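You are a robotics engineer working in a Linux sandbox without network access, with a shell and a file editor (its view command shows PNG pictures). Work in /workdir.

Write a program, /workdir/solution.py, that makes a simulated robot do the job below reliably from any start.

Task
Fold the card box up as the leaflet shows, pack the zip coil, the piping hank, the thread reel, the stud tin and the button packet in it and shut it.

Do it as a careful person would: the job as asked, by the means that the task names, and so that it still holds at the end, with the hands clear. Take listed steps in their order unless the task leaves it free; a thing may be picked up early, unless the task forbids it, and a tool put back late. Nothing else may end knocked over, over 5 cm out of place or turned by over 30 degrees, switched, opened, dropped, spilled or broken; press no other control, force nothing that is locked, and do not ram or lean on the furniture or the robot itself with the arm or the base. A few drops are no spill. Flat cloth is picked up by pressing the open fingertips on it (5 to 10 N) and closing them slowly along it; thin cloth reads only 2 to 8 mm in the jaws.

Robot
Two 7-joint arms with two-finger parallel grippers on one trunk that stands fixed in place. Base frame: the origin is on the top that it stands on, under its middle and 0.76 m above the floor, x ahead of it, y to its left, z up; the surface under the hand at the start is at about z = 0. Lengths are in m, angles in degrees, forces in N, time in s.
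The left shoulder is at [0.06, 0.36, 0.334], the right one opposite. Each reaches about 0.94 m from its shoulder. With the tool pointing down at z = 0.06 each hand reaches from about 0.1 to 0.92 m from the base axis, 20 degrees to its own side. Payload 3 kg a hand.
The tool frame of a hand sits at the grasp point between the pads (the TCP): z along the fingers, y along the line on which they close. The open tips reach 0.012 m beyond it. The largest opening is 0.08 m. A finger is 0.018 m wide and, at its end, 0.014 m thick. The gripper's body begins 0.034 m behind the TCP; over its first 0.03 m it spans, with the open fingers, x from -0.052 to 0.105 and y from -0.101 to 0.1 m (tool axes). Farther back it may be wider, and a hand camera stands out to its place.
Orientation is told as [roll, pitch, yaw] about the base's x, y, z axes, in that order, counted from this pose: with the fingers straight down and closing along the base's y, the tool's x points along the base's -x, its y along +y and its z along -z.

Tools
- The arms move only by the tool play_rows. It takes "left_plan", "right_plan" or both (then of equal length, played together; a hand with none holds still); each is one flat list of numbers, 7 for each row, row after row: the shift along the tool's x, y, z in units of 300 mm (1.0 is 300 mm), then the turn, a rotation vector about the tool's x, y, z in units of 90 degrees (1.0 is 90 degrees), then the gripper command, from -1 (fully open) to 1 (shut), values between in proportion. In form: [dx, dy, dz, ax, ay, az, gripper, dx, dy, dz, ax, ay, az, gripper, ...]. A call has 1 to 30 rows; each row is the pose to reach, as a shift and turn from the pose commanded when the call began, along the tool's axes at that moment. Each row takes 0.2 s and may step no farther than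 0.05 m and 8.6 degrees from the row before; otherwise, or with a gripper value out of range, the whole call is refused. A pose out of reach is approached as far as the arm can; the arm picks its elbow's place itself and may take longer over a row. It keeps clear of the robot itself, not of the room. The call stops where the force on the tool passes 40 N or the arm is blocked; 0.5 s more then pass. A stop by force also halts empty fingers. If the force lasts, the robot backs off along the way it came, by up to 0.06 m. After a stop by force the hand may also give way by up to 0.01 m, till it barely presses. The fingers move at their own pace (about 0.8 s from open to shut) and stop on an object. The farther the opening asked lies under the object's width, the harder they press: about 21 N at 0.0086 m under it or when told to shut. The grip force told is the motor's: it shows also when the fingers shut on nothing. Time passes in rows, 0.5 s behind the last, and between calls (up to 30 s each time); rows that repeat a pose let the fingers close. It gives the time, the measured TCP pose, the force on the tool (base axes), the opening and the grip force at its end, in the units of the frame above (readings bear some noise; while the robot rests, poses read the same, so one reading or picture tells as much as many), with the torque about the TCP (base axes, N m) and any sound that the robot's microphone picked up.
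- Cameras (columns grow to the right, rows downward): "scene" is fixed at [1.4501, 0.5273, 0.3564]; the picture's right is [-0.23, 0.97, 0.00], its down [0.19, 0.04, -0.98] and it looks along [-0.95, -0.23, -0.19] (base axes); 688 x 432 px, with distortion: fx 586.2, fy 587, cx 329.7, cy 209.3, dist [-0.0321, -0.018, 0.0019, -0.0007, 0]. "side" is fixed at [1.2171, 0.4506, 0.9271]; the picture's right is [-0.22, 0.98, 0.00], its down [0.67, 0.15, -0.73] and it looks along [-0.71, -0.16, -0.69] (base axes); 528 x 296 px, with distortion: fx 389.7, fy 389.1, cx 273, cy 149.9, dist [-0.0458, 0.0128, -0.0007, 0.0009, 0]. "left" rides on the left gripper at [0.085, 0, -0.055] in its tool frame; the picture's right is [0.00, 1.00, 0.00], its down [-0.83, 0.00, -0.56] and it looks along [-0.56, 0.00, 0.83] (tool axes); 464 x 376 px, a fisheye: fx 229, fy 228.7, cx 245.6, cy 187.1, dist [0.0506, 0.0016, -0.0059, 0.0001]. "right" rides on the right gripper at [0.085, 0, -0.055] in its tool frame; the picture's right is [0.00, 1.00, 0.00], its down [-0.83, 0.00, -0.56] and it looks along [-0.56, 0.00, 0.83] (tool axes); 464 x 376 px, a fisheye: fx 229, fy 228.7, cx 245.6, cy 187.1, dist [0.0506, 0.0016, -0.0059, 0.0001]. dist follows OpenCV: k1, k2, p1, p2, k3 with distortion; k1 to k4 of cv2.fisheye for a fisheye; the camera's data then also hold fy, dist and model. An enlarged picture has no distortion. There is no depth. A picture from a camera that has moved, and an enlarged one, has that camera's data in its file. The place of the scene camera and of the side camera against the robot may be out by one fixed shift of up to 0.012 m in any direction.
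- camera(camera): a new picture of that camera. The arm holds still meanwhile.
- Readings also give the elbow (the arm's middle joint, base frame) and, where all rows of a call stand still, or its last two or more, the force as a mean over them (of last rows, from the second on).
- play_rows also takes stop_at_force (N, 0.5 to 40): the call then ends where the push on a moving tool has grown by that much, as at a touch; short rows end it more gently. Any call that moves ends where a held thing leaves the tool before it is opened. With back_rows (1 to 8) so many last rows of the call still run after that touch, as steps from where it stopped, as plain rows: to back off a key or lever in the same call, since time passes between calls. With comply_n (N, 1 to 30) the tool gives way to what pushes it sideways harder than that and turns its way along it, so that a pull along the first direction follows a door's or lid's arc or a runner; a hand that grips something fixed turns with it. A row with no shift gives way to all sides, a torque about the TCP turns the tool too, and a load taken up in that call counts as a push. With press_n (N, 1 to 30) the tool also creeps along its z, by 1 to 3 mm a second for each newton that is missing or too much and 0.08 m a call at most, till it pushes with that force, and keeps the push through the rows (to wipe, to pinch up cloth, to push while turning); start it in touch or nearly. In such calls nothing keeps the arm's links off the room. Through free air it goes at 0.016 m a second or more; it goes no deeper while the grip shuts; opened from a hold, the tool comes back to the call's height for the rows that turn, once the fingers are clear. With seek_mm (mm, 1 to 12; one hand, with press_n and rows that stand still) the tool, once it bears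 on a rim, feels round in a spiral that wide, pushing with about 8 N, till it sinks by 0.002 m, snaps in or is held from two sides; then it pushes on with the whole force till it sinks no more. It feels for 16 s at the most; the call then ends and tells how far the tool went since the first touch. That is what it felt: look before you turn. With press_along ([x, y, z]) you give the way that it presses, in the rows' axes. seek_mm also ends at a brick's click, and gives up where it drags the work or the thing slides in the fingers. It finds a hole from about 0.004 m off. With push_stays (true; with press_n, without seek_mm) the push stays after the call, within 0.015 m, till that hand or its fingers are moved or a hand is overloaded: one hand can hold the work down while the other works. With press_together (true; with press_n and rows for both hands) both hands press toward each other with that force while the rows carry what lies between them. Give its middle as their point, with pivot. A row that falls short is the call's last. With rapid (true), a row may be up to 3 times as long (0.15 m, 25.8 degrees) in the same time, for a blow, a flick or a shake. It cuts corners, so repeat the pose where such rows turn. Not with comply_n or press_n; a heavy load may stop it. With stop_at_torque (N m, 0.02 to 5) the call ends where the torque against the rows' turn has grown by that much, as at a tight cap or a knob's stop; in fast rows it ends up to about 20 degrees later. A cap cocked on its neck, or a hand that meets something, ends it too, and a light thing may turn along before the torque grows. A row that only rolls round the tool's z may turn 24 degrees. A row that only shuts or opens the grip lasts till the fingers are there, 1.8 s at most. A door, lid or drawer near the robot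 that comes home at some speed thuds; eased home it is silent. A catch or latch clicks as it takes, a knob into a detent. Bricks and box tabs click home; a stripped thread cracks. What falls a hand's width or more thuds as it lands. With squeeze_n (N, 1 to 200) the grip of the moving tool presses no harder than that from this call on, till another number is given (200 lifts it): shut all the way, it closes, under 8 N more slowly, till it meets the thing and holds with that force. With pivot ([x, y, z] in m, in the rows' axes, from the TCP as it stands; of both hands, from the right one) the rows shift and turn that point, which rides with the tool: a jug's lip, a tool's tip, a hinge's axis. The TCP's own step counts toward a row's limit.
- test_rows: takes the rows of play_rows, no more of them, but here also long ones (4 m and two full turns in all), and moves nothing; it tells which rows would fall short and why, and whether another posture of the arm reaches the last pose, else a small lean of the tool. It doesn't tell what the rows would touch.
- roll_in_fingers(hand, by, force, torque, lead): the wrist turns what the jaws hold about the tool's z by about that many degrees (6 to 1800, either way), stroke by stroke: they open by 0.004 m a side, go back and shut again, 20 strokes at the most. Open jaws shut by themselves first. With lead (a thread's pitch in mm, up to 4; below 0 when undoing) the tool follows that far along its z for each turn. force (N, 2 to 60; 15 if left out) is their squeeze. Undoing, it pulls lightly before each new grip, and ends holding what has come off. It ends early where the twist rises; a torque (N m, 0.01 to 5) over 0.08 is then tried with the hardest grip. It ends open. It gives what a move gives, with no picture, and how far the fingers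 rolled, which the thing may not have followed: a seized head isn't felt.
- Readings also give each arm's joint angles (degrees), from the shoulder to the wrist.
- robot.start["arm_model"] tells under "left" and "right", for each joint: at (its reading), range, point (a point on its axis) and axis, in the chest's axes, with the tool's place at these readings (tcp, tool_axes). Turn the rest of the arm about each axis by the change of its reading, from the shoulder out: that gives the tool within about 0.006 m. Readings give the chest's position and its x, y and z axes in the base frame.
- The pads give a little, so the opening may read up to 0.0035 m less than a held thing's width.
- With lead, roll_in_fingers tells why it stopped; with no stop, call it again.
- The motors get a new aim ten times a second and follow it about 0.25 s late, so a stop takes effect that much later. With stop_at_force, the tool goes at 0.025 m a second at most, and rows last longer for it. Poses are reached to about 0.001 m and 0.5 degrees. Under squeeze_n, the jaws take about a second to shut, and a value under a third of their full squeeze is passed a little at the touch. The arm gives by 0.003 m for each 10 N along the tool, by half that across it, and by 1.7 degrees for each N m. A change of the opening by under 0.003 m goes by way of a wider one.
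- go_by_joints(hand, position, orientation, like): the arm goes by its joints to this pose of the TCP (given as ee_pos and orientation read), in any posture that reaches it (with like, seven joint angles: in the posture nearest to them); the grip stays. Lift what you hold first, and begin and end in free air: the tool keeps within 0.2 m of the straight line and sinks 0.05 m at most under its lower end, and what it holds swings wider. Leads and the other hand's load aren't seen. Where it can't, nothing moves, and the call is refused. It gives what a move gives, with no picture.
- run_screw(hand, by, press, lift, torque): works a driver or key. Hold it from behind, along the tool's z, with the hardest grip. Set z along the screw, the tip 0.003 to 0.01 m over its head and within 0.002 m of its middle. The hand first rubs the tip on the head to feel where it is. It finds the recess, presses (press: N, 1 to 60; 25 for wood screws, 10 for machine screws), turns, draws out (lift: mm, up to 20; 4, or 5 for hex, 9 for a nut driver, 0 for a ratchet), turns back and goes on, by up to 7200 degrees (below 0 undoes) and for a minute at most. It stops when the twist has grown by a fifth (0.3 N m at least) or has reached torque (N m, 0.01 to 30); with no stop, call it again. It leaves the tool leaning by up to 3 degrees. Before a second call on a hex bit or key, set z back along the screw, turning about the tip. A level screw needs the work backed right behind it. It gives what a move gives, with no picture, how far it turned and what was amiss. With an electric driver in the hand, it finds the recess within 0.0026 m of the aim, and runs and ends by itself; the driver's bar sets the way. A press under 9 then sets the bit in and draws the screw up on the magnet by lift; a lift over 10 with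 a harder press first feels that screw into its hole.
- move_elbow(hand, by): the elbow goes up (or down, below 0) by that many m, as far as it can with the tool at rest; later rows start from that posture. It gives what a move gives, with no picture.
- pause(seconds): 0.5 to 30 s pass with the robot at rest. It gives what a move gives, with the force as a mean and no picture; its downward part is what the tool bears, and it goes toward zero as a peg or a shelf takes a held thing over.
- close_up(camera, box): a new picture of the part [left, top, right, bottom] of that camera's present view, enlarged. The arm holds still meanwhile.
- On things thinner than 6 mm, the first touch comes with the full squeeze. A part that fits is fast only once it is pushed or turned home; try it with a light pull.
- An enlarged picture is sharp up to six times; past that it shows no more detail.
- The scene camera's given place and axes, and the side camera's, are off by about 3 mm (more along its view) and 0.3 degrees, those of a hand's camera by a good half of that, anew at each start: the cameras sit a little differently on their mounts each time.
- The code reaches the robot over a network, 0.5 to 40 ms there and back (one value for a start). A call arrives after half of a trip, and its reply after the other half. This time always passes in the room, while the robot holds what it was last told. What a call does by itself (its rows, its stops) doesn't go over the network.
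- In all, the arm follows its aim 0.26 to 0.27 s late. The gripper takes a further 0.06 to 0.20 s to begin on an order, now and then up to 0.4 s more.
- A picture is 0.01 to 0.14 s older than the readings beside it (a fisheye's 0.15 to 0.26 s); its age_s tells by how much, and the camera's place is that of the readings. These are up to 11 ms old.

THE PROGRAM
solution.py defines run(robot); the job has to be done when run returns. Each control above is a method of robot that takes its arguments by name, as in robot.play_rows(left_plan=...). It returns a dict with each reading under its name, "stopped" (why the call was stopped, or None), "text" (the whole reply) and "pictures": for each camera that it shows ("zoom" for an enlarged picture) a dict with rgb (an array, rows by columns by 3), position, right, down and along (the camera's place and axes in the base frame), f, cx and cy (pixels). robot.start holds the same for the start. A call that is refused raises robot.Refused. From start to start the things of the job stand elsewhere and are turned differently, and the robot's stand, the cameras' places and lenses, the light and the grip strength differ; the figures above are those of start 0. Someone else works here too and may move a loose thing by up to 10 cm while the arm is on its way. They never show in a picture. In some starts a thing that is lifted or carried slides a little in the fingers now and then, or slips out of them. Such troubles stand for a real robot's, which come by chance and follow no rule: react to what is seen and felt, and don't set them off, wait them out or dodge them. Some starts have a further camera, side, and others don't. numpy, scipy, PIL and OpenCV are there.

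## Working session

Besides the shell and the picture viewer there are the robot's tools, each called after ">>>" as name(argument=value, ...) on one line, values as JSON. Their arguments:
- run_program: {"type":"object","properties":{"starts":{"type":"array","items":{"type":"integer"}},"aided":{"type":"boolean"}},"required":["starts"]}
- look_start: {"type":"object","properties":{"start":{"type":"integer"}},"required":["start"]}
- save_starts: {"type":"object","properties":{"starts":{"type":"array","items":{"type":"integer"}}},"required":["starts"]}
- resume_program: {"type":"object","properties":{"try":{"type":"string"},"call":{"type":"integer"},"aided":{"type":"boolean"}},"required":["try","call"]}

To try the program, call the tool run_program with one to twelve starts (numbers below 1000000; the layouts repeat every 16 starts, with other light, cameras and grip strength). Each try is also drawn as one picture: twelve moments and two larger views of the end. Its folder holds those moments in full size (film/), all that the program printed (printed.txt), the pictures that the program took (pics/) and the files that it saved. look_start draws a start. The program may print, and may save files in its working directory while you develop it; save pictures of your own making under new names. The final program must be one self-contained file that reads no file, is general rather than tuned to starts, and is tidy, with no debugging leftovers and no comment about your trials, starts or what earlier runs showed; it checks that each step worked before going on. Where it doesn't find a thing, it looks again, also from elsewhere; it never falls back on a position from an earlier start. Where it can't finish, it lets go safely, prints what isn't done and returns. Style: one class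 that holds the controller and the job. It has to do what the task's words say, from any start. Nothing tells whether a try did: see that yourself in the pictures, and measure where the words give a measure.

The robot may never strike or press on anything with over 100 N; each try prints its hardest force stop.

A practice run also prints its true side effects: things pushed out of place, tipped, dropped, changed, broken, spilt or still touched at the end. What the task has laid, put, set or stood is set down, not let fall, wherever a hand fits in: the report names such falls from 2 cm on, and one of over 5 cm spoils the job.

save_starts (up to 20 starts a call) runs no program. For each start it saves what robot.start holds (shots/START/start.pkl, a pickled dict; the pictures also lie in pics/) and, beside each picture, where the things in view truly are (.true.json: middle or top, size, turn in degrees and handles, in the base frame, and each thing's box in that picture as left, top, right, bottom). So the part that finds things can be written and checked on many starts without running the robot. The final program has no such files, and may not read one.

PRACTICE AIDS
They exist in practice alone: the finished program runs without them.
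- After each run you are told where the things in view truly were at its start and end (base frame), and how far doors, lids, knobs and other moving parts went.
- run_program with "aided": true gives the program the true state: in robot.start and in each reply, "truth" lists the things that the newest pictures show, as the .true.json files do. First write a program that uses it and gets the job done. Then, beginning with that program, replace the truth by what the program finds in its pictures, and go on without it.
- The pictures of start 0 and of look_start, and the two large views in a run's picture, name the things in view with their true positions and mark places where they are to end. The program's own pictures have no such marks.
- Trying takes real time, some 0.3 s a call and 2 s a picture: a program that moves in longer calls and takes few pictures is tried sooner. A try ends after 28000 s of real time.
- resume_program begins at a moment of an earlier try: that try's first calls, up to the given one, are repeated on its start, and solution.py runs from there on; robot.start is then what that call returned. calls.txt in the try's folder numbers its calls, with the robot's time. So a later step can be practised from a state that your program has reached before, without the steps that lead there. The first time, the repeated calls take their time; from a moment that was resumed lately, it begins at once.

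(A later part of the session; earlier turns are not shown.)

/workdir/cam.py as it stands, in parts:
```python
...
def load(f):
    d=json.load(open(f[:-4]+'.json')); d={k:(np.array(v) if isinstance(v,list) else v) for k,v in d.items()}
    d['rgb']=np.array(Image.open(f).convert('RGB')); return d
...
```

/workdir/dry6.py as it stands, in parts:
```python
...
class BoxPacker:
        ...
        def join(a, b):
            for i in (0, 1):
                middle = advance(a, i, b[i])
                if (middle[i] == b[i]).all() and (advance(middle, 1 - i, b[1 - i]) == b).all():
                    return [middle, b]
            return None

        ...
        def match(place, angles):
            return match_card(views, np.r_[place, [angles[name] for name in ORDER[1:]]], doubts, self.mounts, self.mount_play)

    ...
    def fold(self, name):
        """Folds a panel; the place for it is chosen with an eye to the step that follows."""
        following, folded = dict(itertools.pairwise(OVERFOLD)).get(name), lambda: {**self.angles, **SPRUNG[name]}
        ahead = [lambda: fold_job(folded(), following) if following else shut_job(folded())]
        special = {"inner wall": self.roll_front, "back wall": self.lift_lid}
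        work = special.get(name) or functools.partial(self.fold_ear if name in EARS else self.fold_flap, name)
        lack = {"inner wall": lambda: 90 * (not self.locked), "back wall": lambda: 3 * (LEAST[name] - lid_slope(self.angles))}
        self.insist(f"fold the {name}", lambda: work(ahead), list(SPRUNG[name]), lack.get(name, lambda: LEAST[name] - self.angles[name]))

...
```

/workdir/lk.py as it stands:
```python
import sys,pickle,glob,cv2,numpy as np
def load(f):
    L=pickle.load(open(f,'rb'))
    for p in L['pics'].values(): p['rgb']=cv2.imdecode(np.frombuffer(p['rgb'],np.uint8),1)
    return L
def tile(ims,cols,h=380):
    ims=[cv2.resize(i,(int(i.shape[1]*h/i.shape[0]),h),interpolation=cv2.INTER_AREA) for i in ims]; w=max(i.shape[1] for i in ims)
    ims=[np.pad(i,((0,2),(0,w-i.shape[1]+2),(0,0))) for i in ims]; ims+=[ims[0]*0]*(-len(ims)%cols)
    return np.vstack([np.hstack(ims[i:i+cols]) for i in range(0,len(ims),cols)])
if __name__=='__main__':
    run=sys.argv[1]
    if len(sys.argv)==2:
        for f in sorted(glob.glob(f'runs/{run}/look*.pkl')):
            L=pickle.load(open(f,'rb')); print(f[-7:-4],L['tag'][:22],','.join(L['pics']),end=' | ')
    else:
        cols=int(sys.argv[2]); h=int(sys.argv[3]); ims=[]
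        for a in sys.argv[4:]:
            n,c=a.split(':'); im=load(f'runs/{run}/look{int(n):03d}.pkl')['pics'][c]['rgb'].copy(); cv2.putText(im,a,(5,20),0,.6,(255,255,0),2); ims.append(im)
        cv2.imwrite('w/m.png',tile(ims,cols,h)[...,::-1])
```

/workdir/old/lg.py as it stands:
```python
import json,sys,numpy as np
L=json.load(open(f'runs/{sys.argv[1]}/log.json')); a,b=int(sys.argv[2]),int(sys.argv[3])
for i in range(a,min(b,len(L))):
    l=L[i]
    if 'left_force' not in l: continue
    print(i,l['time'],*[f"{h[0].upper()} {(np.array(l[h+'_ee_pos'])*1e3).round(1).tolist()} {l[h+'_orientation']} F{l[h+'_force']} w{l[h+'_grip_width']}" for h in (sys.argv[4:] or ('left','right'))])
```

```bash
cd /workdir && cat lg.py | head -30; ls runs/076_start66 | head -20; sed -n '603,622p' runs/076_start66/calls.txt | cut -c1-260; for s in 64 67; do echo "=== $s"; sed -n '/^shut the lid/,$p' runs/076_start$s/out.txt | cut -c1-190 | head -22; done
```

```text
import json,sys,numpy as np
d,a,b=sys.argv[1],float(sys.argv[2]),float(sys.argv[3]); yaw=np.radians(float(sys.argv[4])) if len(sys.argv)>4 else 0
c=np.array([float(x) for x in sys.argv[5:7]]+[0]) if len(sys.argv)>6 else np.zeros(3)
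F=np.array([[np.cos(yaw),np.sin(yaw),0],[-np.sin(yaw),np.cos(yaw),0],[0,0,1]])
for i,r in enumerate(json.load(open(f'runs/{d}/log.json'))):
    if 'left_ee_pos' in r and a<=r.get('time',-1)<=b: print(i,'%.1f'%r['time'],*[x for h in('left','right') for x in (h[0],(1000*F@(r[h+'_ee_pos']-c)).round(1),(F@r[h+'_force']).round(1),round(r[h+'_grip_width']*1000,1))])
calls.txt
film
film.png
log.json
look001.pkl
look002.pkl
look003.pkl
look004.pkl
look005.pkl
look006.pkl
look007.pkl
look008.pkl
look009.pkl
look010.pkl
look011.pkl
look012.pkl
look013.pkl
look014.pkl
look015.pkl
look016.pkl
603 932.8 s play_rows
604 933.9 s play_rows
605 935.3 s play_rows
606 936.6 s play_rows
607 938.6 s play_rows
608 944.9 s play_rows
609 944.9 s camera
610 944.9 s close_up
611 948.7 s play_rows
612 948.7 s camera
613 948.8 s close_up
614 954.7 s play_rows
615 956.0 s play_rows
616 957.1 s play_rows
617 959.1 s go_by_joints
618 960.8 s go_by_joints
619 961.9 s go_by_joints
620 965.5 s pause
621 965.5 s close_up
622 965.5 s camera
=== 64
shut the lid
  slide [ 0.332  0.339 95.528] -> [  0.33   0.31 240.  ] room 0.012 cpu=59
   L85 #610 t=925 q0.56   [  0.331   0.312 240.001] moved 0 TRUE RW:86
  #618 left works, clear 0.013 [ 0.  0. 90.] hold [0.152 0.    0.026] [  0.   0. -90.]
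   L87 peak F [-0.3  1.2 -1.1] H [ 0.5 -0.1 -0.5] w 0.0799 FW:90 WT:81 IW:98 BW:54 lid:6 tuck:56 LFE:90 RW:86 RFE:90 [0.001 0.002 0.019]
   L88 peak F [-1.4 -0.8 -0.1] H [ 1.4 -0.2 -0.9] w 0.0794 FW:90 WT:81 IW:98 BW:85 lid:8 LFE:90 LBE:94 RFE:90 RBE:94 [0.001 0.002 0.019]
   L89 peak F [-4.7 -1.6  2.2] H [3.  0.4 0.5] w 0.0793 FW:90 WT:81 IW:98 BW:91 lid:46 LFE:90 LBE:94 RFE:90 RBE:94 [-0.001 -0.     0.019]
   L90 peak F [-1.  -0.   1.3] H [-0.3  0.4 -0.2] w 0.0792 FW:90 BW:91 lid:62 LS:90 LW:91 LBE:94 RS:90 RW:88 RBE:94 [-0.003 -0.004  0.019]
   tuck 72 [2.2 3.2 5.3] [-1.1 -1.9 -1.1]
   tuck 77 [4.1 3.9 7.8] [-2.8 -3.2 -2.6]
   tuck 81 [-0.8  6.  10.6] [-2.6 -5.6 -4.7]
   tuck 84 [ 2.  4. 10.] [-3.2 -4.2 -3.3]
   tuck 86 [3.4 5.  9.3] [-2.3 -4.3 -3. ]
   tuck 88 [-0.2  1.1  2. ] [-0.4 -1.2  0.2]
   L91 peak F [-0.9 -0.7  2. ] H [1.2 0.3 0.2] w 0.0795 FW:90 WT:81 IW:98 BW:90 lid:88 tuck:92 LBE:94 RW:88 RBE:94 [-0.004 -0.006  0.019]
   L92 peak F [ 0.8 -2.2 19. ] H [-0.2 -0.1 -0.1] w 0.0801 FW:90 WT:81 BW:88 lid:94 LW:90 LBE:93 RS:90 RW:88 RBE:93 [-0.003 -0.006  0.019]
   L93 peak F [ 0.4 -0.6  0.3] H [-0.  -0.1  0.8] w 0.0797 FW:90 WT:81 IW:98 BW:88 lid:94 LW:90 LBE:93 RW:88 RBE:93 [-0.004 -0.005  0.019]
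   L94 #671 t=1003 q0.64  FW:90 WT:82 IW:98 BW:87 lid:91 tuck:58 LS:90 LW:79 LFE:90 LBE:80 RS:90 RW:80 RFE:90 RBE:86 [  0.327   0.305 240.436] moved 9 TRUE tuck:86 LW:90 RW:88
The box is folded, packed and shut.
=== 67
shut the lid
  slide [ 0.346  0.324 71.903] -> [  0.345   0.31  234.   ] room 0.012 cpu=69
  #630 left works, clear 0.013 [ 0.  0. 90.] hold [0.152 0.    0.026] [  0.   0. -90.]
   L89 peak F [-1.  -0.1 -0.5] H [ 0.4  0.4 -1. ] w 0.0795 FW:90 WT:82 IW:97 BW:54 lid:6 tuck:58 LFE:90 RW:90 RFE:90 [0.001 0.001 0.107]
   L90 peak F [-0.2 -0.8  1.6] H [ 1.6 -0.5  0.1] w 0.0796 FW:90 WT:82 IW:97 BW:85 lid:8 LFE:90 LBE:94 RFE:90 RBE:95 [0.001 0.001 0.107]
   L91 peak F [-3.4 -0.9  1.8] H [ 3.6 -0.6  0.7] w 0.0795 FW:90 WT:82 IW:97 BW:91 lid:46 LFE:90 LBE:95 RFE:90 RBE:95 [-0.     0.     0.107]
   L92 peak F [-1.2  0.5  2.6] H [-0.  -0.3 -0.2] w 0.08 WT:82 BW:91 lid:62 LS:90 LW:89 LBE:95 RS:90 RW:90 RBE:95 [-0.003 -0.004  0.107]
   tuck 72 [1.7 1.6 5. ] [-1.6 -2.  -1.4]
   tuck 77 [4.1 2.3 7. ] [-2.9 -2.1 -3.1]
   tuck 81 [2.9 3.3 9.9] [-2.9 -3.6 -3.4]
   tuck 84 [2.  6.9 9.8] [-3.1 -4.3 -3.1]
   tuck 86 [0.  1.3 1.6] [ 0.1 -0.2  1. ]
   tuck 88 [1.  1.2 1.4] [-1.2 -0.4 -0.1]
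   L93 peak F [-1.6  0.1  1.4] H [ 1.  -0.7 -0.1] w 0.0794 FW:90 WT:82 IW:97 BW:90 lid:87 tuck:92 LBE:94 RW:90 RBE:95 [-0.003 -0.004  0.107]
   L94 peak F [ 0.3 -5.5 15.3] H [ 0.4  0.3 -0.6] w 0.0799 FW:90 BW:88 lid:95 LS:90 LW:89 LBE:90 RS:90 RW:90 RBE:90 [-0.003 -0.004  0.107]
   L95 peak F [ 0.6  0.6 -0.2] H [0.2 0.  0. ] w 0.0797 FW:90 WT:82 IW:97 BW:88 lid:95 LW:89 LBE:90 RW:90 RBE:90 [-0.003 -0.004  0.107]
   L96 #680 t=995 q0.53  FW:90 WT:82 IW:98 BW:99 lid:80 tuck:77 LS:90 LW:79 LFE:90 LBE:79 RS:90 RW:81 RFE:90 RBE:86 [  0.341   0.305 234.398] moved 6 TRUE BW:88 lid:95 tuck:85 LBE:90
The box is folded, packed and shut.
```

```bash
cd /workdir && for s in 68 71 74 76 77 85; do echo "=== $s"; sed -n '/^shut the lid/,$p' runs/076_start$s/out.txt | sed 's/FW:90 WT:.. IW:[0-9]* //; s/[LR][FB]E:[0-9]* //g; s/[LR]S:90 //g' | cut -c1-170 | head -13; done
```

```text
=== 68
shut the lid
  slide [  0.331   0.356 100.934] -> [  0.315   0.31  240.   ] room 0.010 cpu=87
  #671 left works, clear 0.013 [ 0.  0. 90.] hold [0.152 0.    0.026] [  0.   0. -90.]
   L101 peak F [-0.9  0.  -0.3] H [ 0.7 -0.2 -0.1] w 0.0797 lid:6 tuck:58 LW:92 RW:84 [0.001 0.    0.095]
   L102 peak F [-1.3  0.3  0.7] H [-0.1 -1.1 -0.9] w 0.0797 BW:84 lid:9 [0.001 0.    0.095]
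   L103 peak F [-17.1  -0.8   7. ] H [14.6  0.1  1.2] w 0.0785 BW:91 lid:39 [-0.    -0.002  0.095]
SABOTAGE 0
!! heard: thud
   L104 #695 t=983 q0.34 LOST BW:37 lid:20 tuck:56 LW:89 RW:86 [  0.314   0.311 239.905] moved 0 ERR [-106.  102.  -65.] TRUE RW:80
   L105 #699 t=989 q0.44  BW:44 lid:16 tuck:51 LW:98 RW:80 [  0.412   0.207 305.273] moved 273 ERR [-8. -2.  0.] TRUE tuck:57 LW:92
shut the lid
Stopped: no place was found at which both hands reach the box. Not done: shutting the lid
=== 71
shut the lid
  slide [ 0.435  0.413 65.757] -> [  0.375   0.31  234.   ] room 0.011 cpu=51
  #566 left works, clear 0.013 [ 0.  0. 90.] hold [0.152 0.    0.026] [  0.   0. -90.]
   L80 peak F [-0.2 -0.2  0.5] H [ 0.1 -0.3 -0.3] w 0.0802 lid:5 tuck:59 LW:92 RW:86 [ 0.001  0.001 -0.036]
   L81 peak F [-0.9 -0.9  0. ] H [-0.3  0.  -0.6] w 0.0801 BW:85 lid:8 [ 0.001  0.    -0.036]
   L82 peak F [-18.3  -1.    8.2] H [13.9  0.9  1.8] w 0.0794 BW:91 lid:39 [ 0.    -0.001 -0.036]
   L83 peak F [-6.5 -1.  26. ] H [1.  0.5 0.3] w 0.08 BW:91 lid:40 LW:92 RW:82 [-0.013 -0.021 -0.036]
STOP #587 stopped in row 5 (left hand): the force on the tool passed its limit at 43 N (the rea
   L84 #596 t=936 q0.54  BW:41 lid:19 tuck:27 LW:93 RW:80 [  0.303   0.217 234.418] moved 117 TRUE RBE:94
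shut the lid
  #601 left works, clear 0.013 [-29.   0.  90.] hold [0.152 0.    0.026] [  0.   0. -90.]
   L86 peak F [ 0.2 -0.7  0.4] H [ 0.8 -0.5 -0.2] w 0.0801 BW:56 lid:21 LW:92 RW:78 [0.002 0.002 0.208]
   L87 peak F [ 0.3 -0.2  0.5] H [ 0.6 -0.2  0.3] w 0.0801 BW:76 lid:26 [0.002 0.001 0.208]
=== 74
shut the lid
  slide [ 0.346  0.341 89.55 ] -> [  0.315   0.175 198.   ] room 0.010 cpu=64
  #605 left works, clear 0.010 [ 0.  0. 90.] hold [ 0.152 -0.035  0.026] [  0.   0. -90.]
   L85 peak F [-1.3 -0.7 -0.2] H [-0.1  0.7 -0.6] w 0.0798 lid:6 tuck:58 LW:86 [0.001 0.002 0.498]
   L86 peak F [-1.  -0.3  0.7] H [ 1.3 -0.3  0.3] w 0.0797 BW:85 lid:9 LW:86 [0.001 0.002 0.498]
   L87 peak F [-17.9  -1.6   6.7] H [14.   1.7 -0.6] w 0.0788 BW:91 lid:39 LW:86 [-0.002  0.001  0.498]
   L88 peak F [-8.5 -1.3 29.6] H [-0.5  0.6  0.5] w 0.08 BW:91 lid:40 LW:86 [-0.022 -0.008  1.498]
STOP #626 stopped in row 5 (left hand): the force on the tool passed its limit at 46 N (the rea
   L89 #637 t=951 q0.57  BW:59 lid:30 tuck:46 LW:87 RW:84 [  0.257   0.147 205.755] moved 78 TRUE BW:64 lid:24 RW:76
shut the lid
  slide [  0.257   0.147 205.755] -> [  0.33   0.25 222.  ] room 0.009 cpu=69
  slide [  0.258   0.147 205.399] -> [  0.3    0.19 228.  ] room 0.027 cpu=72
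  #661 left works, clear 0.008 [-30.   0.  90.] hold [0.152 0.    0.026] [  0.   0. -90.]
=== 76
shut the lid
  slide [ 0.422  0.309 54.549] -> [  0.375   0.31  234.   ] room 0.010 cpu=52
  #643 left works, clear 0.013 [ 0.  0. 90.] hold [0.152 0.    0.026] [  0.   0. -90.]
   L87 peak F [-0.2 -0.  -0.5] H [ 1.1  0.8 -0.7] w 0.0801 BW:53 lid:6 tuck:56 LW:87 [ 0.001  0.001 -0.35 ]
   L88 peak F [-0.5 -0.6  0.3] H [ 0.1  1.4 -0.2] w 0.08 BW:85 lid:8 [ 0.001  0.001 -0.35 ]
   L89 #664 t=976 q0.60  BW:37 lid:16 tuck:49 LW:92 RW:85 [  0.352   0.275 233.901] moved 39 TRUE LW:86 RBE:94
shut the lid
  #670 left works, clear 0.013 [-21.   0.  90.] hold [0.152 0.    0.026] [  0.   0. -90.]
   L91 peak F [-0.1  0.   0.5] H [0.3 0.3 0.4] w 0.08 BW:55 lid:17 LW:86 RW:84 [0.001 0.002 0.148]
   L92 peak F [ 0.5 -0.6  0.6] H [-0.3 -0.1 -0.6] w 0.08 BW:78 lid:23 [0.001 0.002 0.148]
   L93 #690 t=1020 q0.57  BW:71 lid:25 tuck:52 LW:81 RW:84 [  0.326   0.258 231.033] moved 38
shut the lid
   L94 #695 t=1024 q0.18 LOST  [  0.326   0.258 231.033] moved 0 ERR [ 5.  2. -2.] TRUE lid:13 tuck:80
=== 77
shut the lid
  slide [ 0.419  0.459 65.994] -> [  0.375   0.37  240.   ] room 0.013 cpu=63
  #623 left works, clear 0.013 [  0.   0. -90.] hold [0.152 0.    0.026] [  0.   0. -90.]
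   L90 peak F [ 0.9 -0.5 -0.4] H [0.8 0.6 0.3] w 0.0796 BW:54 lid:6 tuck:60 LW:85 [ 0.001 -0.     0.038]
   L91 peak F [-0.7  0.5  0.8] H [ 0.1 -0.5 -1.2] w 0.0799 BW:85 lid:9 [ 0.001 -0.     0.038]
   L92 #643 t=940 q0.59  BW:71 lid:23 tuck:54 LW:88 RW:86 [  0.349   0.329 240.887] moved 48 TRUE RBE:94
shut the lid
   L93 #650 t=952 q0.50   [  0.35    0.33  240.857] moved 1 TRUE lid:14
  #656 left works, clear 0.013 [-21.   0.  90.] hold [0.152 0.    0.026] [  0.   0. -90.]
   L95 peak F [ 0.1 -0.2  0.1] H [ 0.3 -0.1  0.4] w 0.0797 BW:55 lid:18 LW:85 RW:84 [ 0.001  0.001 -0.189]
   L96 peak F [-0.3 -0.4  0. ] H [0.2 0.  0.1] w 0.0795 BW:77 lid:22 [ 0.001  0.001 -0.189]
   L97 #678 t=994 q0.57  BW:42 lid:15 tuck:61 LW:74 RW:69 [  0.335   0.294 245.775] moved 47 TRUE LW:85
shut the lid
=== 85
shut the lid
  slide [ 0.378  0.413 59.804] -> [  0.315   0.13  186.   ] room 0.009 cpu=73
  #681 left works, clear 0.002 [ 0.  0. 90.] hold [0.152 0.    0.026] [ 0.  0. 90.]
   L96 peak F [-1.3  0.   0.2] H [0.1 0.1 0. ] w 0.0798 lid:6 tuck:58 LW:91 [ 0.002 -0.     0.557]
   L97 peak F [-0.9 -1.7  0. ] H [ 0.5 -0.4 -0.1] w 0.0797 BW:85 lid:8 [ 0.002 -0.     0.557]
   L98 peak F [-16.1   0.3   4.9] H [15.3 -0.4 -3.5] w 0.0792 BW:91 lid:39 [-0.001  0.001  0.557]
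   L99 peak F [-12.2  -3.2  31.3] H [0.4 0.2 0.6] w 0.0799 BW:91 lid:39 LW:91 RW:83 [-0.019 -0.002  0.557]
STOP #702 stopped in row 4 (left hand): the force on the tool passed its limit at 45 N (the rea
   L100 #713 t=1058 q0.57  BW:41 lid:19 tuck:23 LW:90 RW:79 [  0.27    0.127 184.752] moved 45
shut the lid
  slide [  0.27    0.127 184.752] -> [  0.315   0.265 228.   ] room 0.002 cpu=78
   L102 #726 t=1075 q0.50   [  0.317   0.263 227.973] moved 3 TRUE RBE:94
  #735 left works, clear 0.013 [-28.   0.  90.] hold [0.152 0.    0.026] [  0.   0. -90.]
```

```bash
cd /workdir && timeout 60 python3 lk.py 076_start71 2 560 82:zoom 83:zoom 82:left 83:left; for r in runs/075_* runs/073_* ; do echo $r $(sed -n '/^shut the lid/,$p' $r/out.txt | grep -o '[LR]W:[0-9]*' | head -6 | tr '\n' ' ') $(tail -n1 $r/out.txt | cut -c1-40); done; for r in runs/076_*; do echo $r; sed -n '/^fold the left wing/,/^pack/p' $r/out.txt | grep -E '^fold|LW' | sed 's/FW:90 WT:.. IW:[0-9]* //; s/[LR][FB]E:[0-9]* //g; s/[LR]S:90 //g; s/\[.*\]//' | cut -c1-100 | tr '\n' '|' | sed 's/  */ /g; s/fold the //g; s/#[0-9]* t=[0-9]* q0...//g; s/moved [0-9]*//g; s/tuck:[0-9]*//g'; echo; done
```

```text
runs/075_start59 LW:91 LW:91 LW:91 RW:90 LW:91 LW:91 The box is folded, packed and shut.
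runs/075_start62 LW:90 RW:86 LW:90 RW:88 LW:90 LW:89 The box is folded, packed and shut.
runs/075_start63 LW:87 LW:88 RW:88 RW:88 LW:88 RW:88 The box is folded, packed and shut.
runs/075_start69 LW:92 LW:92 LW:99 RW:89 LW:92 RW:87 Stopped: it didn't manage to shut the li
runs/073_start32 RuntimeError: it didn't manage to shut
runs/073_start33 RuntimeError: it didn't manage to shut
runs/073_start34 RuntimeError: it didn't manage to shut
runs/073_start36 RuntimeError: it didn't manage to pack t
runs/073_start37 RuntimeError: it didn't manage to shut
runs/073_start39 RuntimeError: no place was found at whic
runs/073_start40 RuntimeError: it didn't manage to shut
runs/073_start42 RuntimeError: it didn't manage to shut
runs/073_start44 RuntimeError: it didn't manage to shut
runs/073_start45 RuntimeError: no place was found at whic
runs/073_start46 RuntimeError: it didn't manage to fold t
runs/073_start47 RuntimeError: no place was found at whic
runs/076_start64
left wing| L45   LW:9 | L46   LW:85 |left wing| L48   LW:92 |right wing| L50   LW:94 RW:5 | L51   LW:93 RW:87 |back wall| L55  BW:20  LW:94 RW:82 |
runs/076_start65
left wing| L49   LW:10 | L50   LW:81 |left wing| L52   LW:91 |right wing| L56   LW:90 RW:8 | L57   LW:89 RW:86 |back wall| L63  BW:20  LW:90 RW:85 |
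runs/076_start66
left wing| L41   LW:1 | L42   LW:12 | L43   LW:85 |left wing| L45   LW:96 |right wing| L49   LW:99 RW:9 | L50   LW:95 RW:87 |back wall| L54  BW:21  LW:95 RW:81 |
runs/076_start67
left wing| L45   LW:10 | L46   LW:81 |left wing| L48   LW:88 |right wing| L50   LW:91 RW:9 | L51   LW:89 RW:92 |back wall| L55  BW:21 lid:-2  LW:89 RW:90 |
runs/076_start68
left wing| L45   LW:6 | L46   LW:93 |right wing| L48   LW:95 RW:10 | L49   LW:92 RW:85 |back wall| L53  BW:20  LW:92 RW:83 |
runs/076_start71
left wing| L35   LW:3 | L36   LW:93 |right wing| L38   LW:95 | L39   LW:96 RW:9 | L40   LW:92 RW:86 |back wall| L46  BW:22  LW:90 RW:85 |
runs/076_start72

runs/076_start73

runs/076_start74
left wing| L43   LW:5 | L44   LW:85 |right wing| L48   LW:86 RW:8 | L49   LW:88 RW:85 |back wall| L53  BW:20  LW:88 RW:82 |
runs/076_start76
left wing| L43   LW:7 | L44   LW:87 |right wing| L48   LW:88 RW:6 | L49   LW:86 RW:85 |back wall| L53  BW:18 lid:2  LW:87 RW:82 |
runs/076_start77
left wing| L48   LW:3 | L49   LW:85 |right wing| L51   LW:87 RW:7 | L52   LW:85 RW:86 |back wall| L56  BW:19  LW:86 RW:84 |
runs/076_start85
left wing| L50   LW:4 | L51   LW:85 |left wing| L53   LW:90 |right wing| L57   LW:92 RW:9 | L58   LW:90 RW:85 |back wall| L62  BW:19  LW:91 RW:84 |
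```

View /workdir/w/m.png

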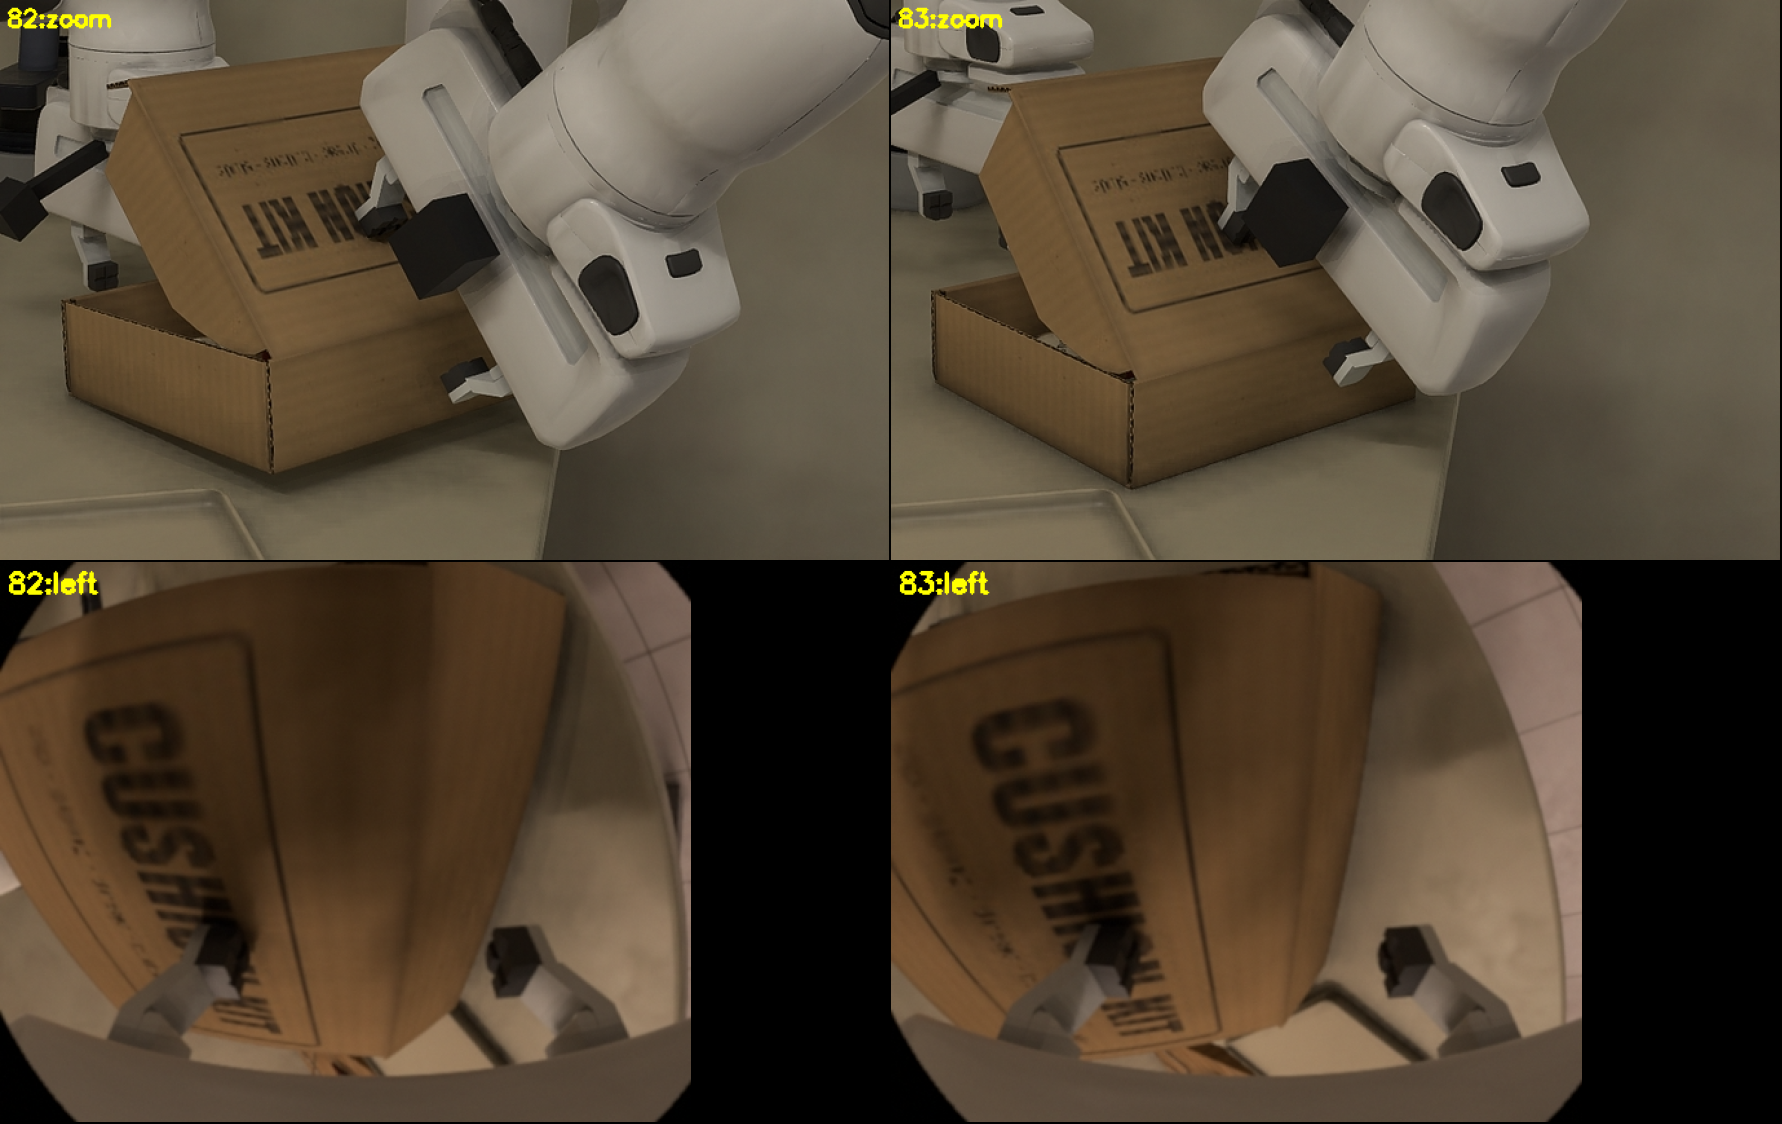

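```bash
cd /workdir && cat > wg.py <<'EOF'
import json,re,glob,numpy as np
for d in sorted(glob.glob('runs/076_*'))+sorted(glob.glob('runs/075_*')):
    L=json.load(open(d+'/log.json')); T=open(d+'/out.txt').read().split('\n'); name=None
    for l in T:
        if l.startswith(('fold','pack','shut')): name=l
        m=re.match(r'  #(\d+) (\w+) works.*clear \S+ (\[.*?\])',l)
        if m: a,h,o=int(m[1]),m[2],m[3]
        m=re.match(r'   L\d+ #(\d+).*?(%sW:\d+)'%(name[9].upper() if name and 'wing' in name else 'q'),l)
        if m and int(m[2][3:])>50:
            b=int(m[1]); R=[(i,r) for i,r in enumerate(L[a:b],a) if r.get('call')=='play_rows']
            seq=[(round(r[h+'_ee_pos'][2]*1000,1),round(r[h+'_force'][2])) for i,r in R][-9:-3]
            print(d[-7:],m[2],h[0],o.replace(' ',''),' '.join('%s/%s'%s for s in seq))
EOF
python3 wg.py; for s in 72 73; do echo "=== $s"; sed -n '/^fold the front wall/,$p' runs/076_start$s/out.txt | sed 's/[LR]BE:[0-9]* //g' | cut -c1-190 | head -60; done
```

```text
start64 LW:85 r [-8.0.90.] 38.9/0 14.8/0 14.7/0 15.1/2 40.4/0 19.2/9
start64 LW:92 r [0.-9.90.] 115.3/1 43.6/1 41.7/0 38.6/1 17.2/7 17.0/10
start64 RW:87 r [0.0.90.] 37.8/0 12.5/0 12.9/-1 13.2/0 40.9/1 17.5/9
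start65 LW:81 l [-8.0.-90.] 15.4/-1 14.1/2 14.1/1 14.6/1 42.0/0 19.1/11
start65 LW:91 l [0.-8.90.] 114.8/1 114.8/0 43.9/1 41.2/0 39.6/2 16.8/9
start65 RW:86 r [0.0.-90.] 35.9/0 12.7/0 12.8/0 13.2/1 39.3/1 18.7/9
start66 LW:85 r [0.0.-90.] 34.5/0 12.9/0 13.2/1 13.3/1 39.5/1 18.0/9
start66 LW:96 r [0.0.90.] 115.0/0 115.1/0 44.5/0 43.9/0 43.3/1 19.0/11
start66 RW:87 r [0.0.-90.] 12.9/1 12.6/1 13.0/0 13.3/1 40.4/1 18.7/9
start67 LW:81 l [-15.0.-90.] 16.0/0 16.0/0 16.6/0 16.6/1 43.6/-1 22.0/10
start67 LW:88 l [0.8.-90.] 114.7/0 114.7/0 44.6/0 40.9/0 40.5/2 17.7/9
start67 RW:92 r [0.0.-90.] 13.3/-1 12.3/0 12.3/4 12.4/2 41.6/2 18.9/10
start68 LW:93 l [0.0.90.] 35.6/1 35.4/0 13.9/0 13.4/0 42.8/2 18.9/13
start68 RW:85 r [-8.0.-90.] 37.8/0 15.7/0 14.3/1 14.3/1 41.0/-1 20.2/9
start71 LW:93 l [0.0.90.] 36.0/0 37.0/0 14.0/0 12.9/0 43.7/3 18.9/11
start71 RW:86 r [0.0.-90.] 13.0/-1 12.7/1 12.9/1 12.4/2 38.9/1 18.6/9
start74 LW:85 l [0.0.-90.] 35.0/0 13.7/0 12.4/2 12.5/0 39.4/3 17.6/9
start74 RW:85 r [0.0.-90.] 35.4/0 12.6/0 12.5/0 12.5/1 40.2/2 18.3/10
start76 LW:87 r [0.0.90.] 34.6/1 12.7/0 12.6/0 12.6/2 39.3/0 18.2/9
start76 RW:85 r [0.0.-90.] 35.0/0 12.7/-1 13.0/1 13.2/1 39.6/2 18.8/10
start77 LW:85 l [0.0.90.] 35.6/0 12.7/0 13.6/0 13.7/-1 40.3/1 18.3/9
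start77 RW:86 r [0.0.-90.] 12.5/0 13.0/0 13.0/0 13.0/0 39.6/0 19.5/9
start85 LW:85 l [0.0.-90.] 35.8/0 12.5/0 13.2/1 13.8/0 40.4/3 18.0/10
start85 LW:90 l [0.9.-90.] 115.4/0 115.4/0 42.6/-1 42.0/0 38.3/3 16.7/9
start85 RW:85 r [0.0.-90.] 12.2/0 12.6/0 13.5/1 13.5/1 39.5/0 19.5/8
start59 LW:81 l [8.0.90.] 39.0/0 15.3/-1 14.4/0 15.2/0 41.7/-1 21.4/10
start59 LW:92 l [15.-8.90.] 46.4/0 45.7/1 43.6/0 21.8/8 20.7/8 19.8/9
start59 RW:94 r [0.0.-90.] 39.3/0 20.1/8 19.6/7 18.2/7 17.5/6 17.2/10
start62 LW:90 l [0.0.90.] 12.3/2 14.2/-1 14.5/0 40.7/0 18.2/8 16.7/9
start62 RW:87 r [0.0.-90.] 37.1/0 13.3/0 12.3/3 12.4/0 38.9/0 19.0/9
start63 LW:87 l [0.0.90.] 33.6/0 13.0/0 13.6/0 13.8/1 40.3/1 17.4/9
start63 RW:87 r [0.0.-90.] 35.3/0 13.0/0 13.0/0 12.7/0 39.7/0 18.0/9
start69 LW:92 l [0.0.90.] 36.0/0 35.4/1 12.3/1 14.1/0 42.7/3 18.9/14
start69 RW:88 r [0.0.-90.] 13.1/0 12.4/1 12.4/1 40.1/1 17.7/8 17.5/9
=== 72
fold the front wall
  #217 right works, clear 0.018 [  0.   0. 180.] hold [-0.074 -0.004  0.018] [-0. 20. 90.]
   crack 4.0
   L25 #229 t=368 q0.59  FW:1 WT:6 IW:2 LS:92 LFE:77 RS:92 RFE:78 [  0.334   0.313 -78.55 ] moved 6 TRUE WT:13
   L26 #240 t=386 q0.58  FW:2 WT:21 IW:6 LS:90 LFE:76 RS:91 RFE:76 [  0.335   0.315 -78.635] moved 2 TRUE WT:33
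fold the front wall
   L27 #245 t=390 q0.56   [  0.335   0.315 -78.741] moved 1 TRUE WT:33
  #245 right works, clear 0.015 [  0.   0. 180.] hold [-0.055 -0.003  0.018] [  0.  20. 135.]
STOP #255 stopped in row 12 (left hand): the force on the tool passed its limit at 40 N (the re
   L28 #260 t=409 q0.57  WT:31 IW:-2 LS:86 LFE:77 RS:88 RFE:76 [  0.335   0.315 -78.813] moved 0
fold the front wall
  #265 right works, clear 0.015 [  0.   0. 180.] hold [-0.055 -0.003  0.018] [  0.  20. 135.]
   L30 #280 t=437 q0.57  FW:3 WT:22 IW:6 LS:86 LFE:76 RS:88 RFE:76 [  0.336   0.316 -78.788] moved 1 TRUE WT:33
fold the front wall
   L31 #285 t=441 q0.56   [  0.336   0.316 -78.905] moved 1 TRUE WT:33
  #285 right works, clear 0.016 [  0.   0. 180.] hold [-0.055 -0.003  0.018] [  0.  20. 135.]
   L32 #300 t=466 q0.56  FW:3 WT:23 IW:6 LS:85 LFE:76 RS:87 RFE:75 [  0.336   0.317 -78.934] moved 0 TRUE WT:33
fold the front wall
   L33 #305 t=469 q0.57   [  0.336   0.317 -78.934] moved 0 TRUE WT:33
  #305 right works, clear 0.018 [  0.   0. 180.] hold [-0.07  -0.003  0.018] [  0.  20. 135.]
   L34 #320 t=493 q0.57  FW:3 WT:24 IW:5 LS:85 LFE:77 RS:87 RFE:75 [  0.336   0.317 -78.903] moved 0 TRUE WT:33
Stopped: it didn't manage to fold the front wall. Not done: folding the front wall, folding the inner wall, folding the tuck, folding the left wing, folding the right wing, folding the back 
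=== 73
fold the front wall
  #239 right works, clear 0.015 [  0.   0. 180.] hold [-0.058 -0.02   0.018] [  0.  35. 135.]
   crack 6.3
   L29 #250 t=399 q0.62  WT:4 IW:2 LS:91 LFE:76 RS:88 RFE:78 [   0.299    0.266 -102.341] moved 1 TRUE WT:9
   L30 #261 t=418 q0.55  FW:39 WT:14 IW:5 LS:81 LFE:76 RS:82 RFE:76 [   0.3      0.266 -102.526] moved 1
fold the inner wall
  #261 right works, clear 0.014 [  0.   0. -90.] hold [-0.17   0.06   0.018] [  0.  35. 135.]
   L32 #277 t=438 q0.58  FW:36 WT:13 IW:3 LS:83 LFE:76 RS:93 RFE:89 [   0.297    0.265 -102.031] moved 2
  #282 right works, clear 0.018 [  0.   0. -90.] hold [-0.166  0.06   0.018] [  0.  20. 180.]
   top 0.0711 [-1.1 -6.4  9.7]
24 STOP #289 stopped in row 4 (right hand): the held thing left the tool; the commanded pose is no
   L34 #295 t=469 q0.60  FW:90 WT:65 IW:25 LS:87 LFE:83 RS:91 RFE:83 [   0.299    0.272 -102.407] moved 6 TRUE IW:108 LFE:90 RFE:90
fold the inner wall
  #295 right works, clear 0.013 [  0.   0. -90.] hold [-0.115  0.06   0.018] [  0.  35. 180.]
   L35 #301 t=476 q0.54   [   0.3     0.27 -102.37] moved 2 TRUE IW:108 RFE:90
   L36 #309 t=485 q0.55  FW:94 WT:57 IW:31 LS:89 LFE:86 RS:91 RFE:83 [   0.297    0.27  -102.406] moved 3 TRUE WT:70 IW:108 RFE:90
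   L37 #314 t=491 q0.58   [   0.298    0.272 -102.61 ] moved 3 TRUE WT:70 IW:108 RFE:90
   L38 #318 t=493 q0.57   [   0.298    0.272 -102.641] moved 0 TRUE WT:70 IW:108 RFE:90
  #318 right works, clear 0.013 [ 0.  0. 90.] hold [-0.115  0.06   0.018] [  0.  35. 180.]
STOP #322 stopped in row 27 (right hand): the force on the tool passed its limit at 44 N (the r
   L39 #327 t=507 q0.48  FW:83 WT:52 IW:42 LS:89 LFE:87 RS:91 RFE:96 [   0.3      0.277 -102.991] moved 6 TRUE FW:52 IW:60 RFE:88
fold the inner wall
  #327 right works, clear 0.012 [ 0.  0. 90.] hold [-0.115  0.06   0.018] [  0.  35. 180.]
   L40 #332 t=513 q0.52   [   0.299    0.276 -103.041] moved 1 TRUE FW:52 IW:60 RFE:88
   L41 #337 t=519 q0.56   [   0.3      0.277 -103.033] moved 1 TRUE WT:54 IW:60
  #337 right works, clear 0.012 [  0.   0. -90.] hold [-0.115  0.06   0.018] [  0.  35. 180.]
STOP #341 stopped in row 27 (right hand): the force on the tool passed its limit at 43 N (the r
   L42 #346 t=533 q0.49  FW:84 WT:53 IW:41 LS:87 LFE:87 RS:90 RFE:97 [   0.301    0.282 -103.238] moved 6 TRUE FW:52 IW:60 RFE:88
fold the inner wall
  slide [   0.301    0.282 -103.238] -> [   0.33    0.28 -102.  ] room 0.024 cpu=32
   L43 #351 t=542 q0.53   [   0.301    0.281 -103.278] moved 1 TRUE FW:52 WT:54 IW:60 RFE:88
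  #351 right works, clear 0.001 [  0.   0. -90.] hold [-0.115 -0.06   0.018] [  0.  35. 180.]
   L44 #355 t=542 q0.56   [   0.301    0.281 -103.241] moved 0 TRUE WT:54 IW:60 RFE:88
   L45 #363 t=552 q0.55  FW:53 WT:64 IW:53 LS:90 LFE:86 RS:92 RFE:101 [   0.299    0.281 -103.065] moved 2 TRUE WT:54 IW:60 RFE:89
   L46 #368 t=557 q0.55   [   0.3      0.282 -103.083] moved 1 TRUE WT:54 IW:60 RFE:89
  #368 right works, clear 0.012 [  0.   0. -90.] hold [-0.115  0.06   0.018] [  0.  35. 180.]
STOP #372 stopped in row 28 (right hand): the force on the tool passed its limit at 45 N (the r
   L47 #377 t=572 q0.48  FW:83 WT:53 IW:41 LS:87 LFE:86 RS:91 RFE:109 [   0.301    0.287 -103.209] moved 5 TRUE FW:52 IW:61 RFE:88 UNSEEN ['right front ear']
   L48 #382 t=576 q0.58  FW:69 WT:53 IW:48 LS:90 LFE:86 RS:96 RFE:106 [   0.301    0.286 -103.333] moved 1 TRUE IW:61 RFE:88 UNSEEN ['right front ear']
fold the inner wall
  slide [   0.301    0.286 -103.333] -> [   0.33    0.28 -102.  ] room 0.024 cpu=36
   L49 #386 t=582 q0.60   [   0.301    0.286 -103.342] moved 0 TRUE WT:54 IW:61 RFE:88
  #386 right works, clear 0.003 [  0.   0. -90.] hold [-0.115 -0.06   0.018] [  0.  35. 180.]
   L50 #389 t=582 q0.60   [   0.301    0.286 -103.245] moved 0 TRUE WT:54 IW:61 RFE:88
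   L51 #397 t=592 q0.61  FW:52 WT:63 IW:56 LS:91 LFE:87 RS:94 RFE:103 [   0.299    0.286 -103.292] moved 2 TRUE WT:54 RFE:89
  slide [   0.299    0.286 -103.292] -> [   0.33    0.28 -102.  ] room 0.024 cpu=38
   L52 #401 t=594 q0.57   [   0.299    0.287 -103.349] moved 0 TRUE WT:54 RFE:89
   L53 #410 t=604 q0.56   [   0.328    0.28  -102.041] moved 2 TRUE WT:54 RFE:89
   L54 #415 t=610 q0.54   [   0.329    0.281 -102.178] moved 2 TRUE WT:54 RFE:89
  #415 right works, clear 0.013 [  0.   0. -90.] hold [-0.115 -0.06   0.018] [  0.  35. 180.]
STOP #419 stopped in row 27 (right hand): the force on the tool passed its limit at 47 N (the r
   L55 #424 t=624 q0.58  FW:50 WT:62 IW:58 LS:89 LFE:86 RS:90 RFE:104 [   0.331    0.288 -101.754] moved 8 TRUE WT:54 RFE:88
Stopped: it didn't manage to fold the inner wall. Not done: folding the inner wall, folding the tuck, folding the left wing, folding the right wing, folding the back wall, packing, shutting 
```

```bash
cd /workdir && python3 lg.py 076_start73 455 470 -102.03 0.297 0.265 | cut -c1-150; python3 lg.py 076_start73 557 572 -103.08 0.3 0.282 | cut -c1-150; timeout 60 python3 lk.py 076_start73 3 400 34:zoom 34:right 34:left 46:zoom 46:right 46:left; sed -n '/^shut the lid/,$p' runs/076_start76/out.txt | tail -n 9 | cut -c1-220; grep -h STOP runs/076_*/out.txt | cut -c1-90; tail -n 22 w/six/0.08_0_l.txt | grep -v '\^' | cut -c1-150
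```

```text
286 455.9 l [-167.5   61.    17.1] [ 1.2 -6.1 21.7] 0.0 r [105.5   0.3  71.1] [6.5 0.3 9.7] 63.1
287 461.0 l [-168.2   61.7   17.3] [ 1.  -2.9 22. ] 0.0 r [68.4  0.5 30.6] [-2.1  0.6  4.8] 40.6
288 461.9 l [-168.2   61.7   17.3] [-0.1 -3.8 21.8] 0.0 r [70.6  0.6 30.9] [-0.7 -1.8  1.6] 32.9
289 464.0 l [-168.6   62.5   17.5] [0.5 0.4 2.2] 0.0 r [77.   1.  32.2] [-0.9 -0.1 -0.1] 22.9
290 465.7 l [-168.9   62.4   17.5] [-0.7  0.6  1.3] 0.0 r [76.   1.2 33.9] [0.1 0.2 3.7] 80.1
291 467.0 l [-168.8   62.3   17.5] [-0.5 -0.5  2.6] 0.0 r [ 76.    1.9 112.8] [ 0.2 -0.4  0.7] 80.2
292 468.8 l [-170.2   61.5  122.3] [-0.8  0.   0.6] 0.0 r [ 75.7   1.9 113. ] [ 0.3 -0.3  0.1] 80.2
365 557.3 l [-113.5   59.7  114.8] [-0.5  0.2  0.3] 0.0 r [ 1.613e+02 -1.000e-01  1.149e+02] [-0.1  0.1  0. ] 29.7
369 560.2 l [-114.   60.   18.] [ 1.5 -1.8  7.3] 0.0 r [161.2  -0.4 115. ] [0.2 0.8 0.4] 29.7
370 561.8 l [-114.    60.    17.7] [ 5.  -2.1 22.2] 0.0 r [161.2  -0.3 115.1] [ 0.1 -0.2 -0.7] 29.7
371 563.3 l [-114.1   59.9   17.7] [ 5.6 -2.7 23.2] 0.0 r [1.591e+02 1.000e-01 7.790e+01] [ 0.9 -1.2  0.8] 63.7
372 569.3 l [-117.4   60.7   18.2] [-1.4  1.3  1.9] 0.0 r [72.9 -0.7 65.4] [1.3 0.  0.8] 43.9
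373 570.4 l [-117.3   60.5   18.2] [-1.7  0.   1.8] 0.0 r [ 73.3  -1.7 115.5] [-0.7  0.1  0.1] 33.7
374 571.8 l [-116.4   61.6  113.8] [-0.9 -1.   0.1] 0.0 r [ 72.9  -1.7 115.6] [ 0.6  1.2 -0.6] 33.7
   L91 peak F [-0.1  0.   0.5] H [0.3 0.3 0.4] w 0.08 FW:90 WT:84 IW:95 BW:55 lid:17 LW:86 LFE:90 RW:84 RFE:90 [0.001 0.002 0.148]
   L92 peak F [ 0.5 -0.6  0.6] H [-0.3 -0.1 -0.6] w 0.08 FW:90 WT:84 IW:95 BW:78 lid:23 LFE:90 LBE:95 RFE:90 RBE:94 [0.001 0.002 0.148]
   L93 #690 t=1020 q0.57  FW:90 WT:82 IW:98 BW:71 lid:25 tuck:52 LS:90 LW:81 LFE:90 LBE:91 RS:90 RW:84 RFE:90 RBE:101 [  0.326   0.258 231.033] moved 38
shut the lid
   L94 #695 t=1024 q0.18 LOST  [  0.326   0.258 231.033] moved 0 ERR [ 5.  2. -2.] TRUE lid:13 tuck:80
   L95 #700 t=1029 q0.11 LOST  [  0.326   0.258 231.033] moved 0 ERR [ 8.  5. -1.] TRUE BW:19 lid:13 tuck:76 RBE:94
   L96 #704 t=1032 q0.04 LOST  [  0.326   0.258 231.033] moved 0 ERR [ 8.  5. -2.] TRUE BW:19 lid:13 tuck:76 RBE:94
   L97 #708 t=1034 q0.08 LOST  [  0.326   0.258 231.033] moved 0 ERR [ 8.  5. -2.] TRUE BW:19 lid:13 tuck:76 RBE:94
Stopped: the box was lost from sight. Not done: shutting the lid
STOP #89 stopped in row 5 (left hand): the force on the tool passed its limit at 42 N (the
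STOP #633 stopped in row 12 (left hand): the force on the tool passed its limit at 40 N (t
STOP #26 stopped in row 7 (right hand): the held thing left the tool; the commanded pose i
STOP #41 stopped in row 2 (right hand): the force on the tool passed its limit at 40 N (th
STOP #122 stopped in row 6 (left hand): the force on the tool passed its limit at 45 N (th
STOP #28 stopped in row 7 (right hand): the held thing left the tool; the commanded pose i
STOP #42 stopped in row 5 (right hand): the held thing left the tool; the commanded pose i
STOP #57 stopped in row 8 (right hand): the held thing left the tool; the commanded pose i
STOP #112 stopped in row 8 (left hand): the force on the tool passed its limit at 42 N (th
STOP #587 stopped in row 5 (left hand): the force on the tool passed its limit at 43 N (th
STOP #78 stopped in row 8 (left hand): the force on the tool passed its limit at 43 N (the
STOP #255 stopped in row 12 (left hand): the force on the tool passed its limit at 40 N (t
STOP #26 stopped in row 7 (right hand): the force on the tool passed its limit at 40 N (th
STOP #39 stopped in row 7 (right hand): the force on the tool passed its limit at 40 N (th
24 STOP #289 stopped in row 4 (right hand): the held thing left the tool; the commanded po
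STOP #322 stopped in row 27 (right hand): the force on the tool passed its limit at 44 N (
STOP #341 stopped in row 27 (right hand): the force on the tool passed its limit at 43 N (
STOP #372 stopped in row 28 (right hand): the force on the tool passed its limit at 45 N (
STOP #419 stopped in row 27 (right hand): the force on the tool passed its limit at 47 N (
STOP #497 stopped in row 3 (left hand): the held thing left the tool; the commanded pose i
STOP #542 stopped in row 4 (left hand): the held thing left the tool; the commanded pose i
STOP #626 stopped in row 5 (left hand): the force on the tool passed its limit at 46 N (th
STOP #25 stopped in row 7 (right hand): the held thing left the tool; the commanded pose i
STOP #248 stopped in row 11 (left hand): the force on the tool passed its limit at 40 N (t
STOP #577 stopped in row 4 (left hand): the held thing left the tool; the commanded pose i
STOP #24 stopped in row 9 (right hand): the force on the tool passed its limit at 40 N (th
STOP #117 stopped in row 8 (left hand): the force on the tool passed its limit at 43 N (th
STOP #702 stopped in row 4 (left hand): the force on the tool passed its limit at 45 N (th
  File "/workdir/dry6.py", line 1484, in slide_box
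    self.drag(plan["hand"], plan["work"]["grip"], way[1:count])
  File "/workdir/dry6.py", line 1507, in drag
    self.move(hand, *[dict(point=o + f @ grip["pose"][0] + sunk, rotation=f @ grip["pose"][1])
                      for f, o in map(place_frame, places)], step=0.014)
  File "/workdir/dry6.py", line 1092, in move
    self.play(hand, rows, **options)
  File "/workdir/dry6.py", line 1070, in play
    reply = self.call("play_rows", **{f"{hand}_plan": np.concatenate(plan).tolist()}, **options)
  File "/workdir/dry6.py", line 2097, in call
    try: r = super().call(control, **k)
  File "/workdir/dry6.py", line 1044, in call
    reply = getattr(self.robot, control)(**arguments)
  File "/workdir/fake6.py", line 20, in play_rows
    d=np.diff(np.vstack([np.zeros(7),rows]),axis=0); assert np.linalg.norm(d[:,:3],axis=1).max()*.3<=.05 and np.linalg.norm(d[:,3:6],axis=1).max()*90<
AssertionError: step too long
```

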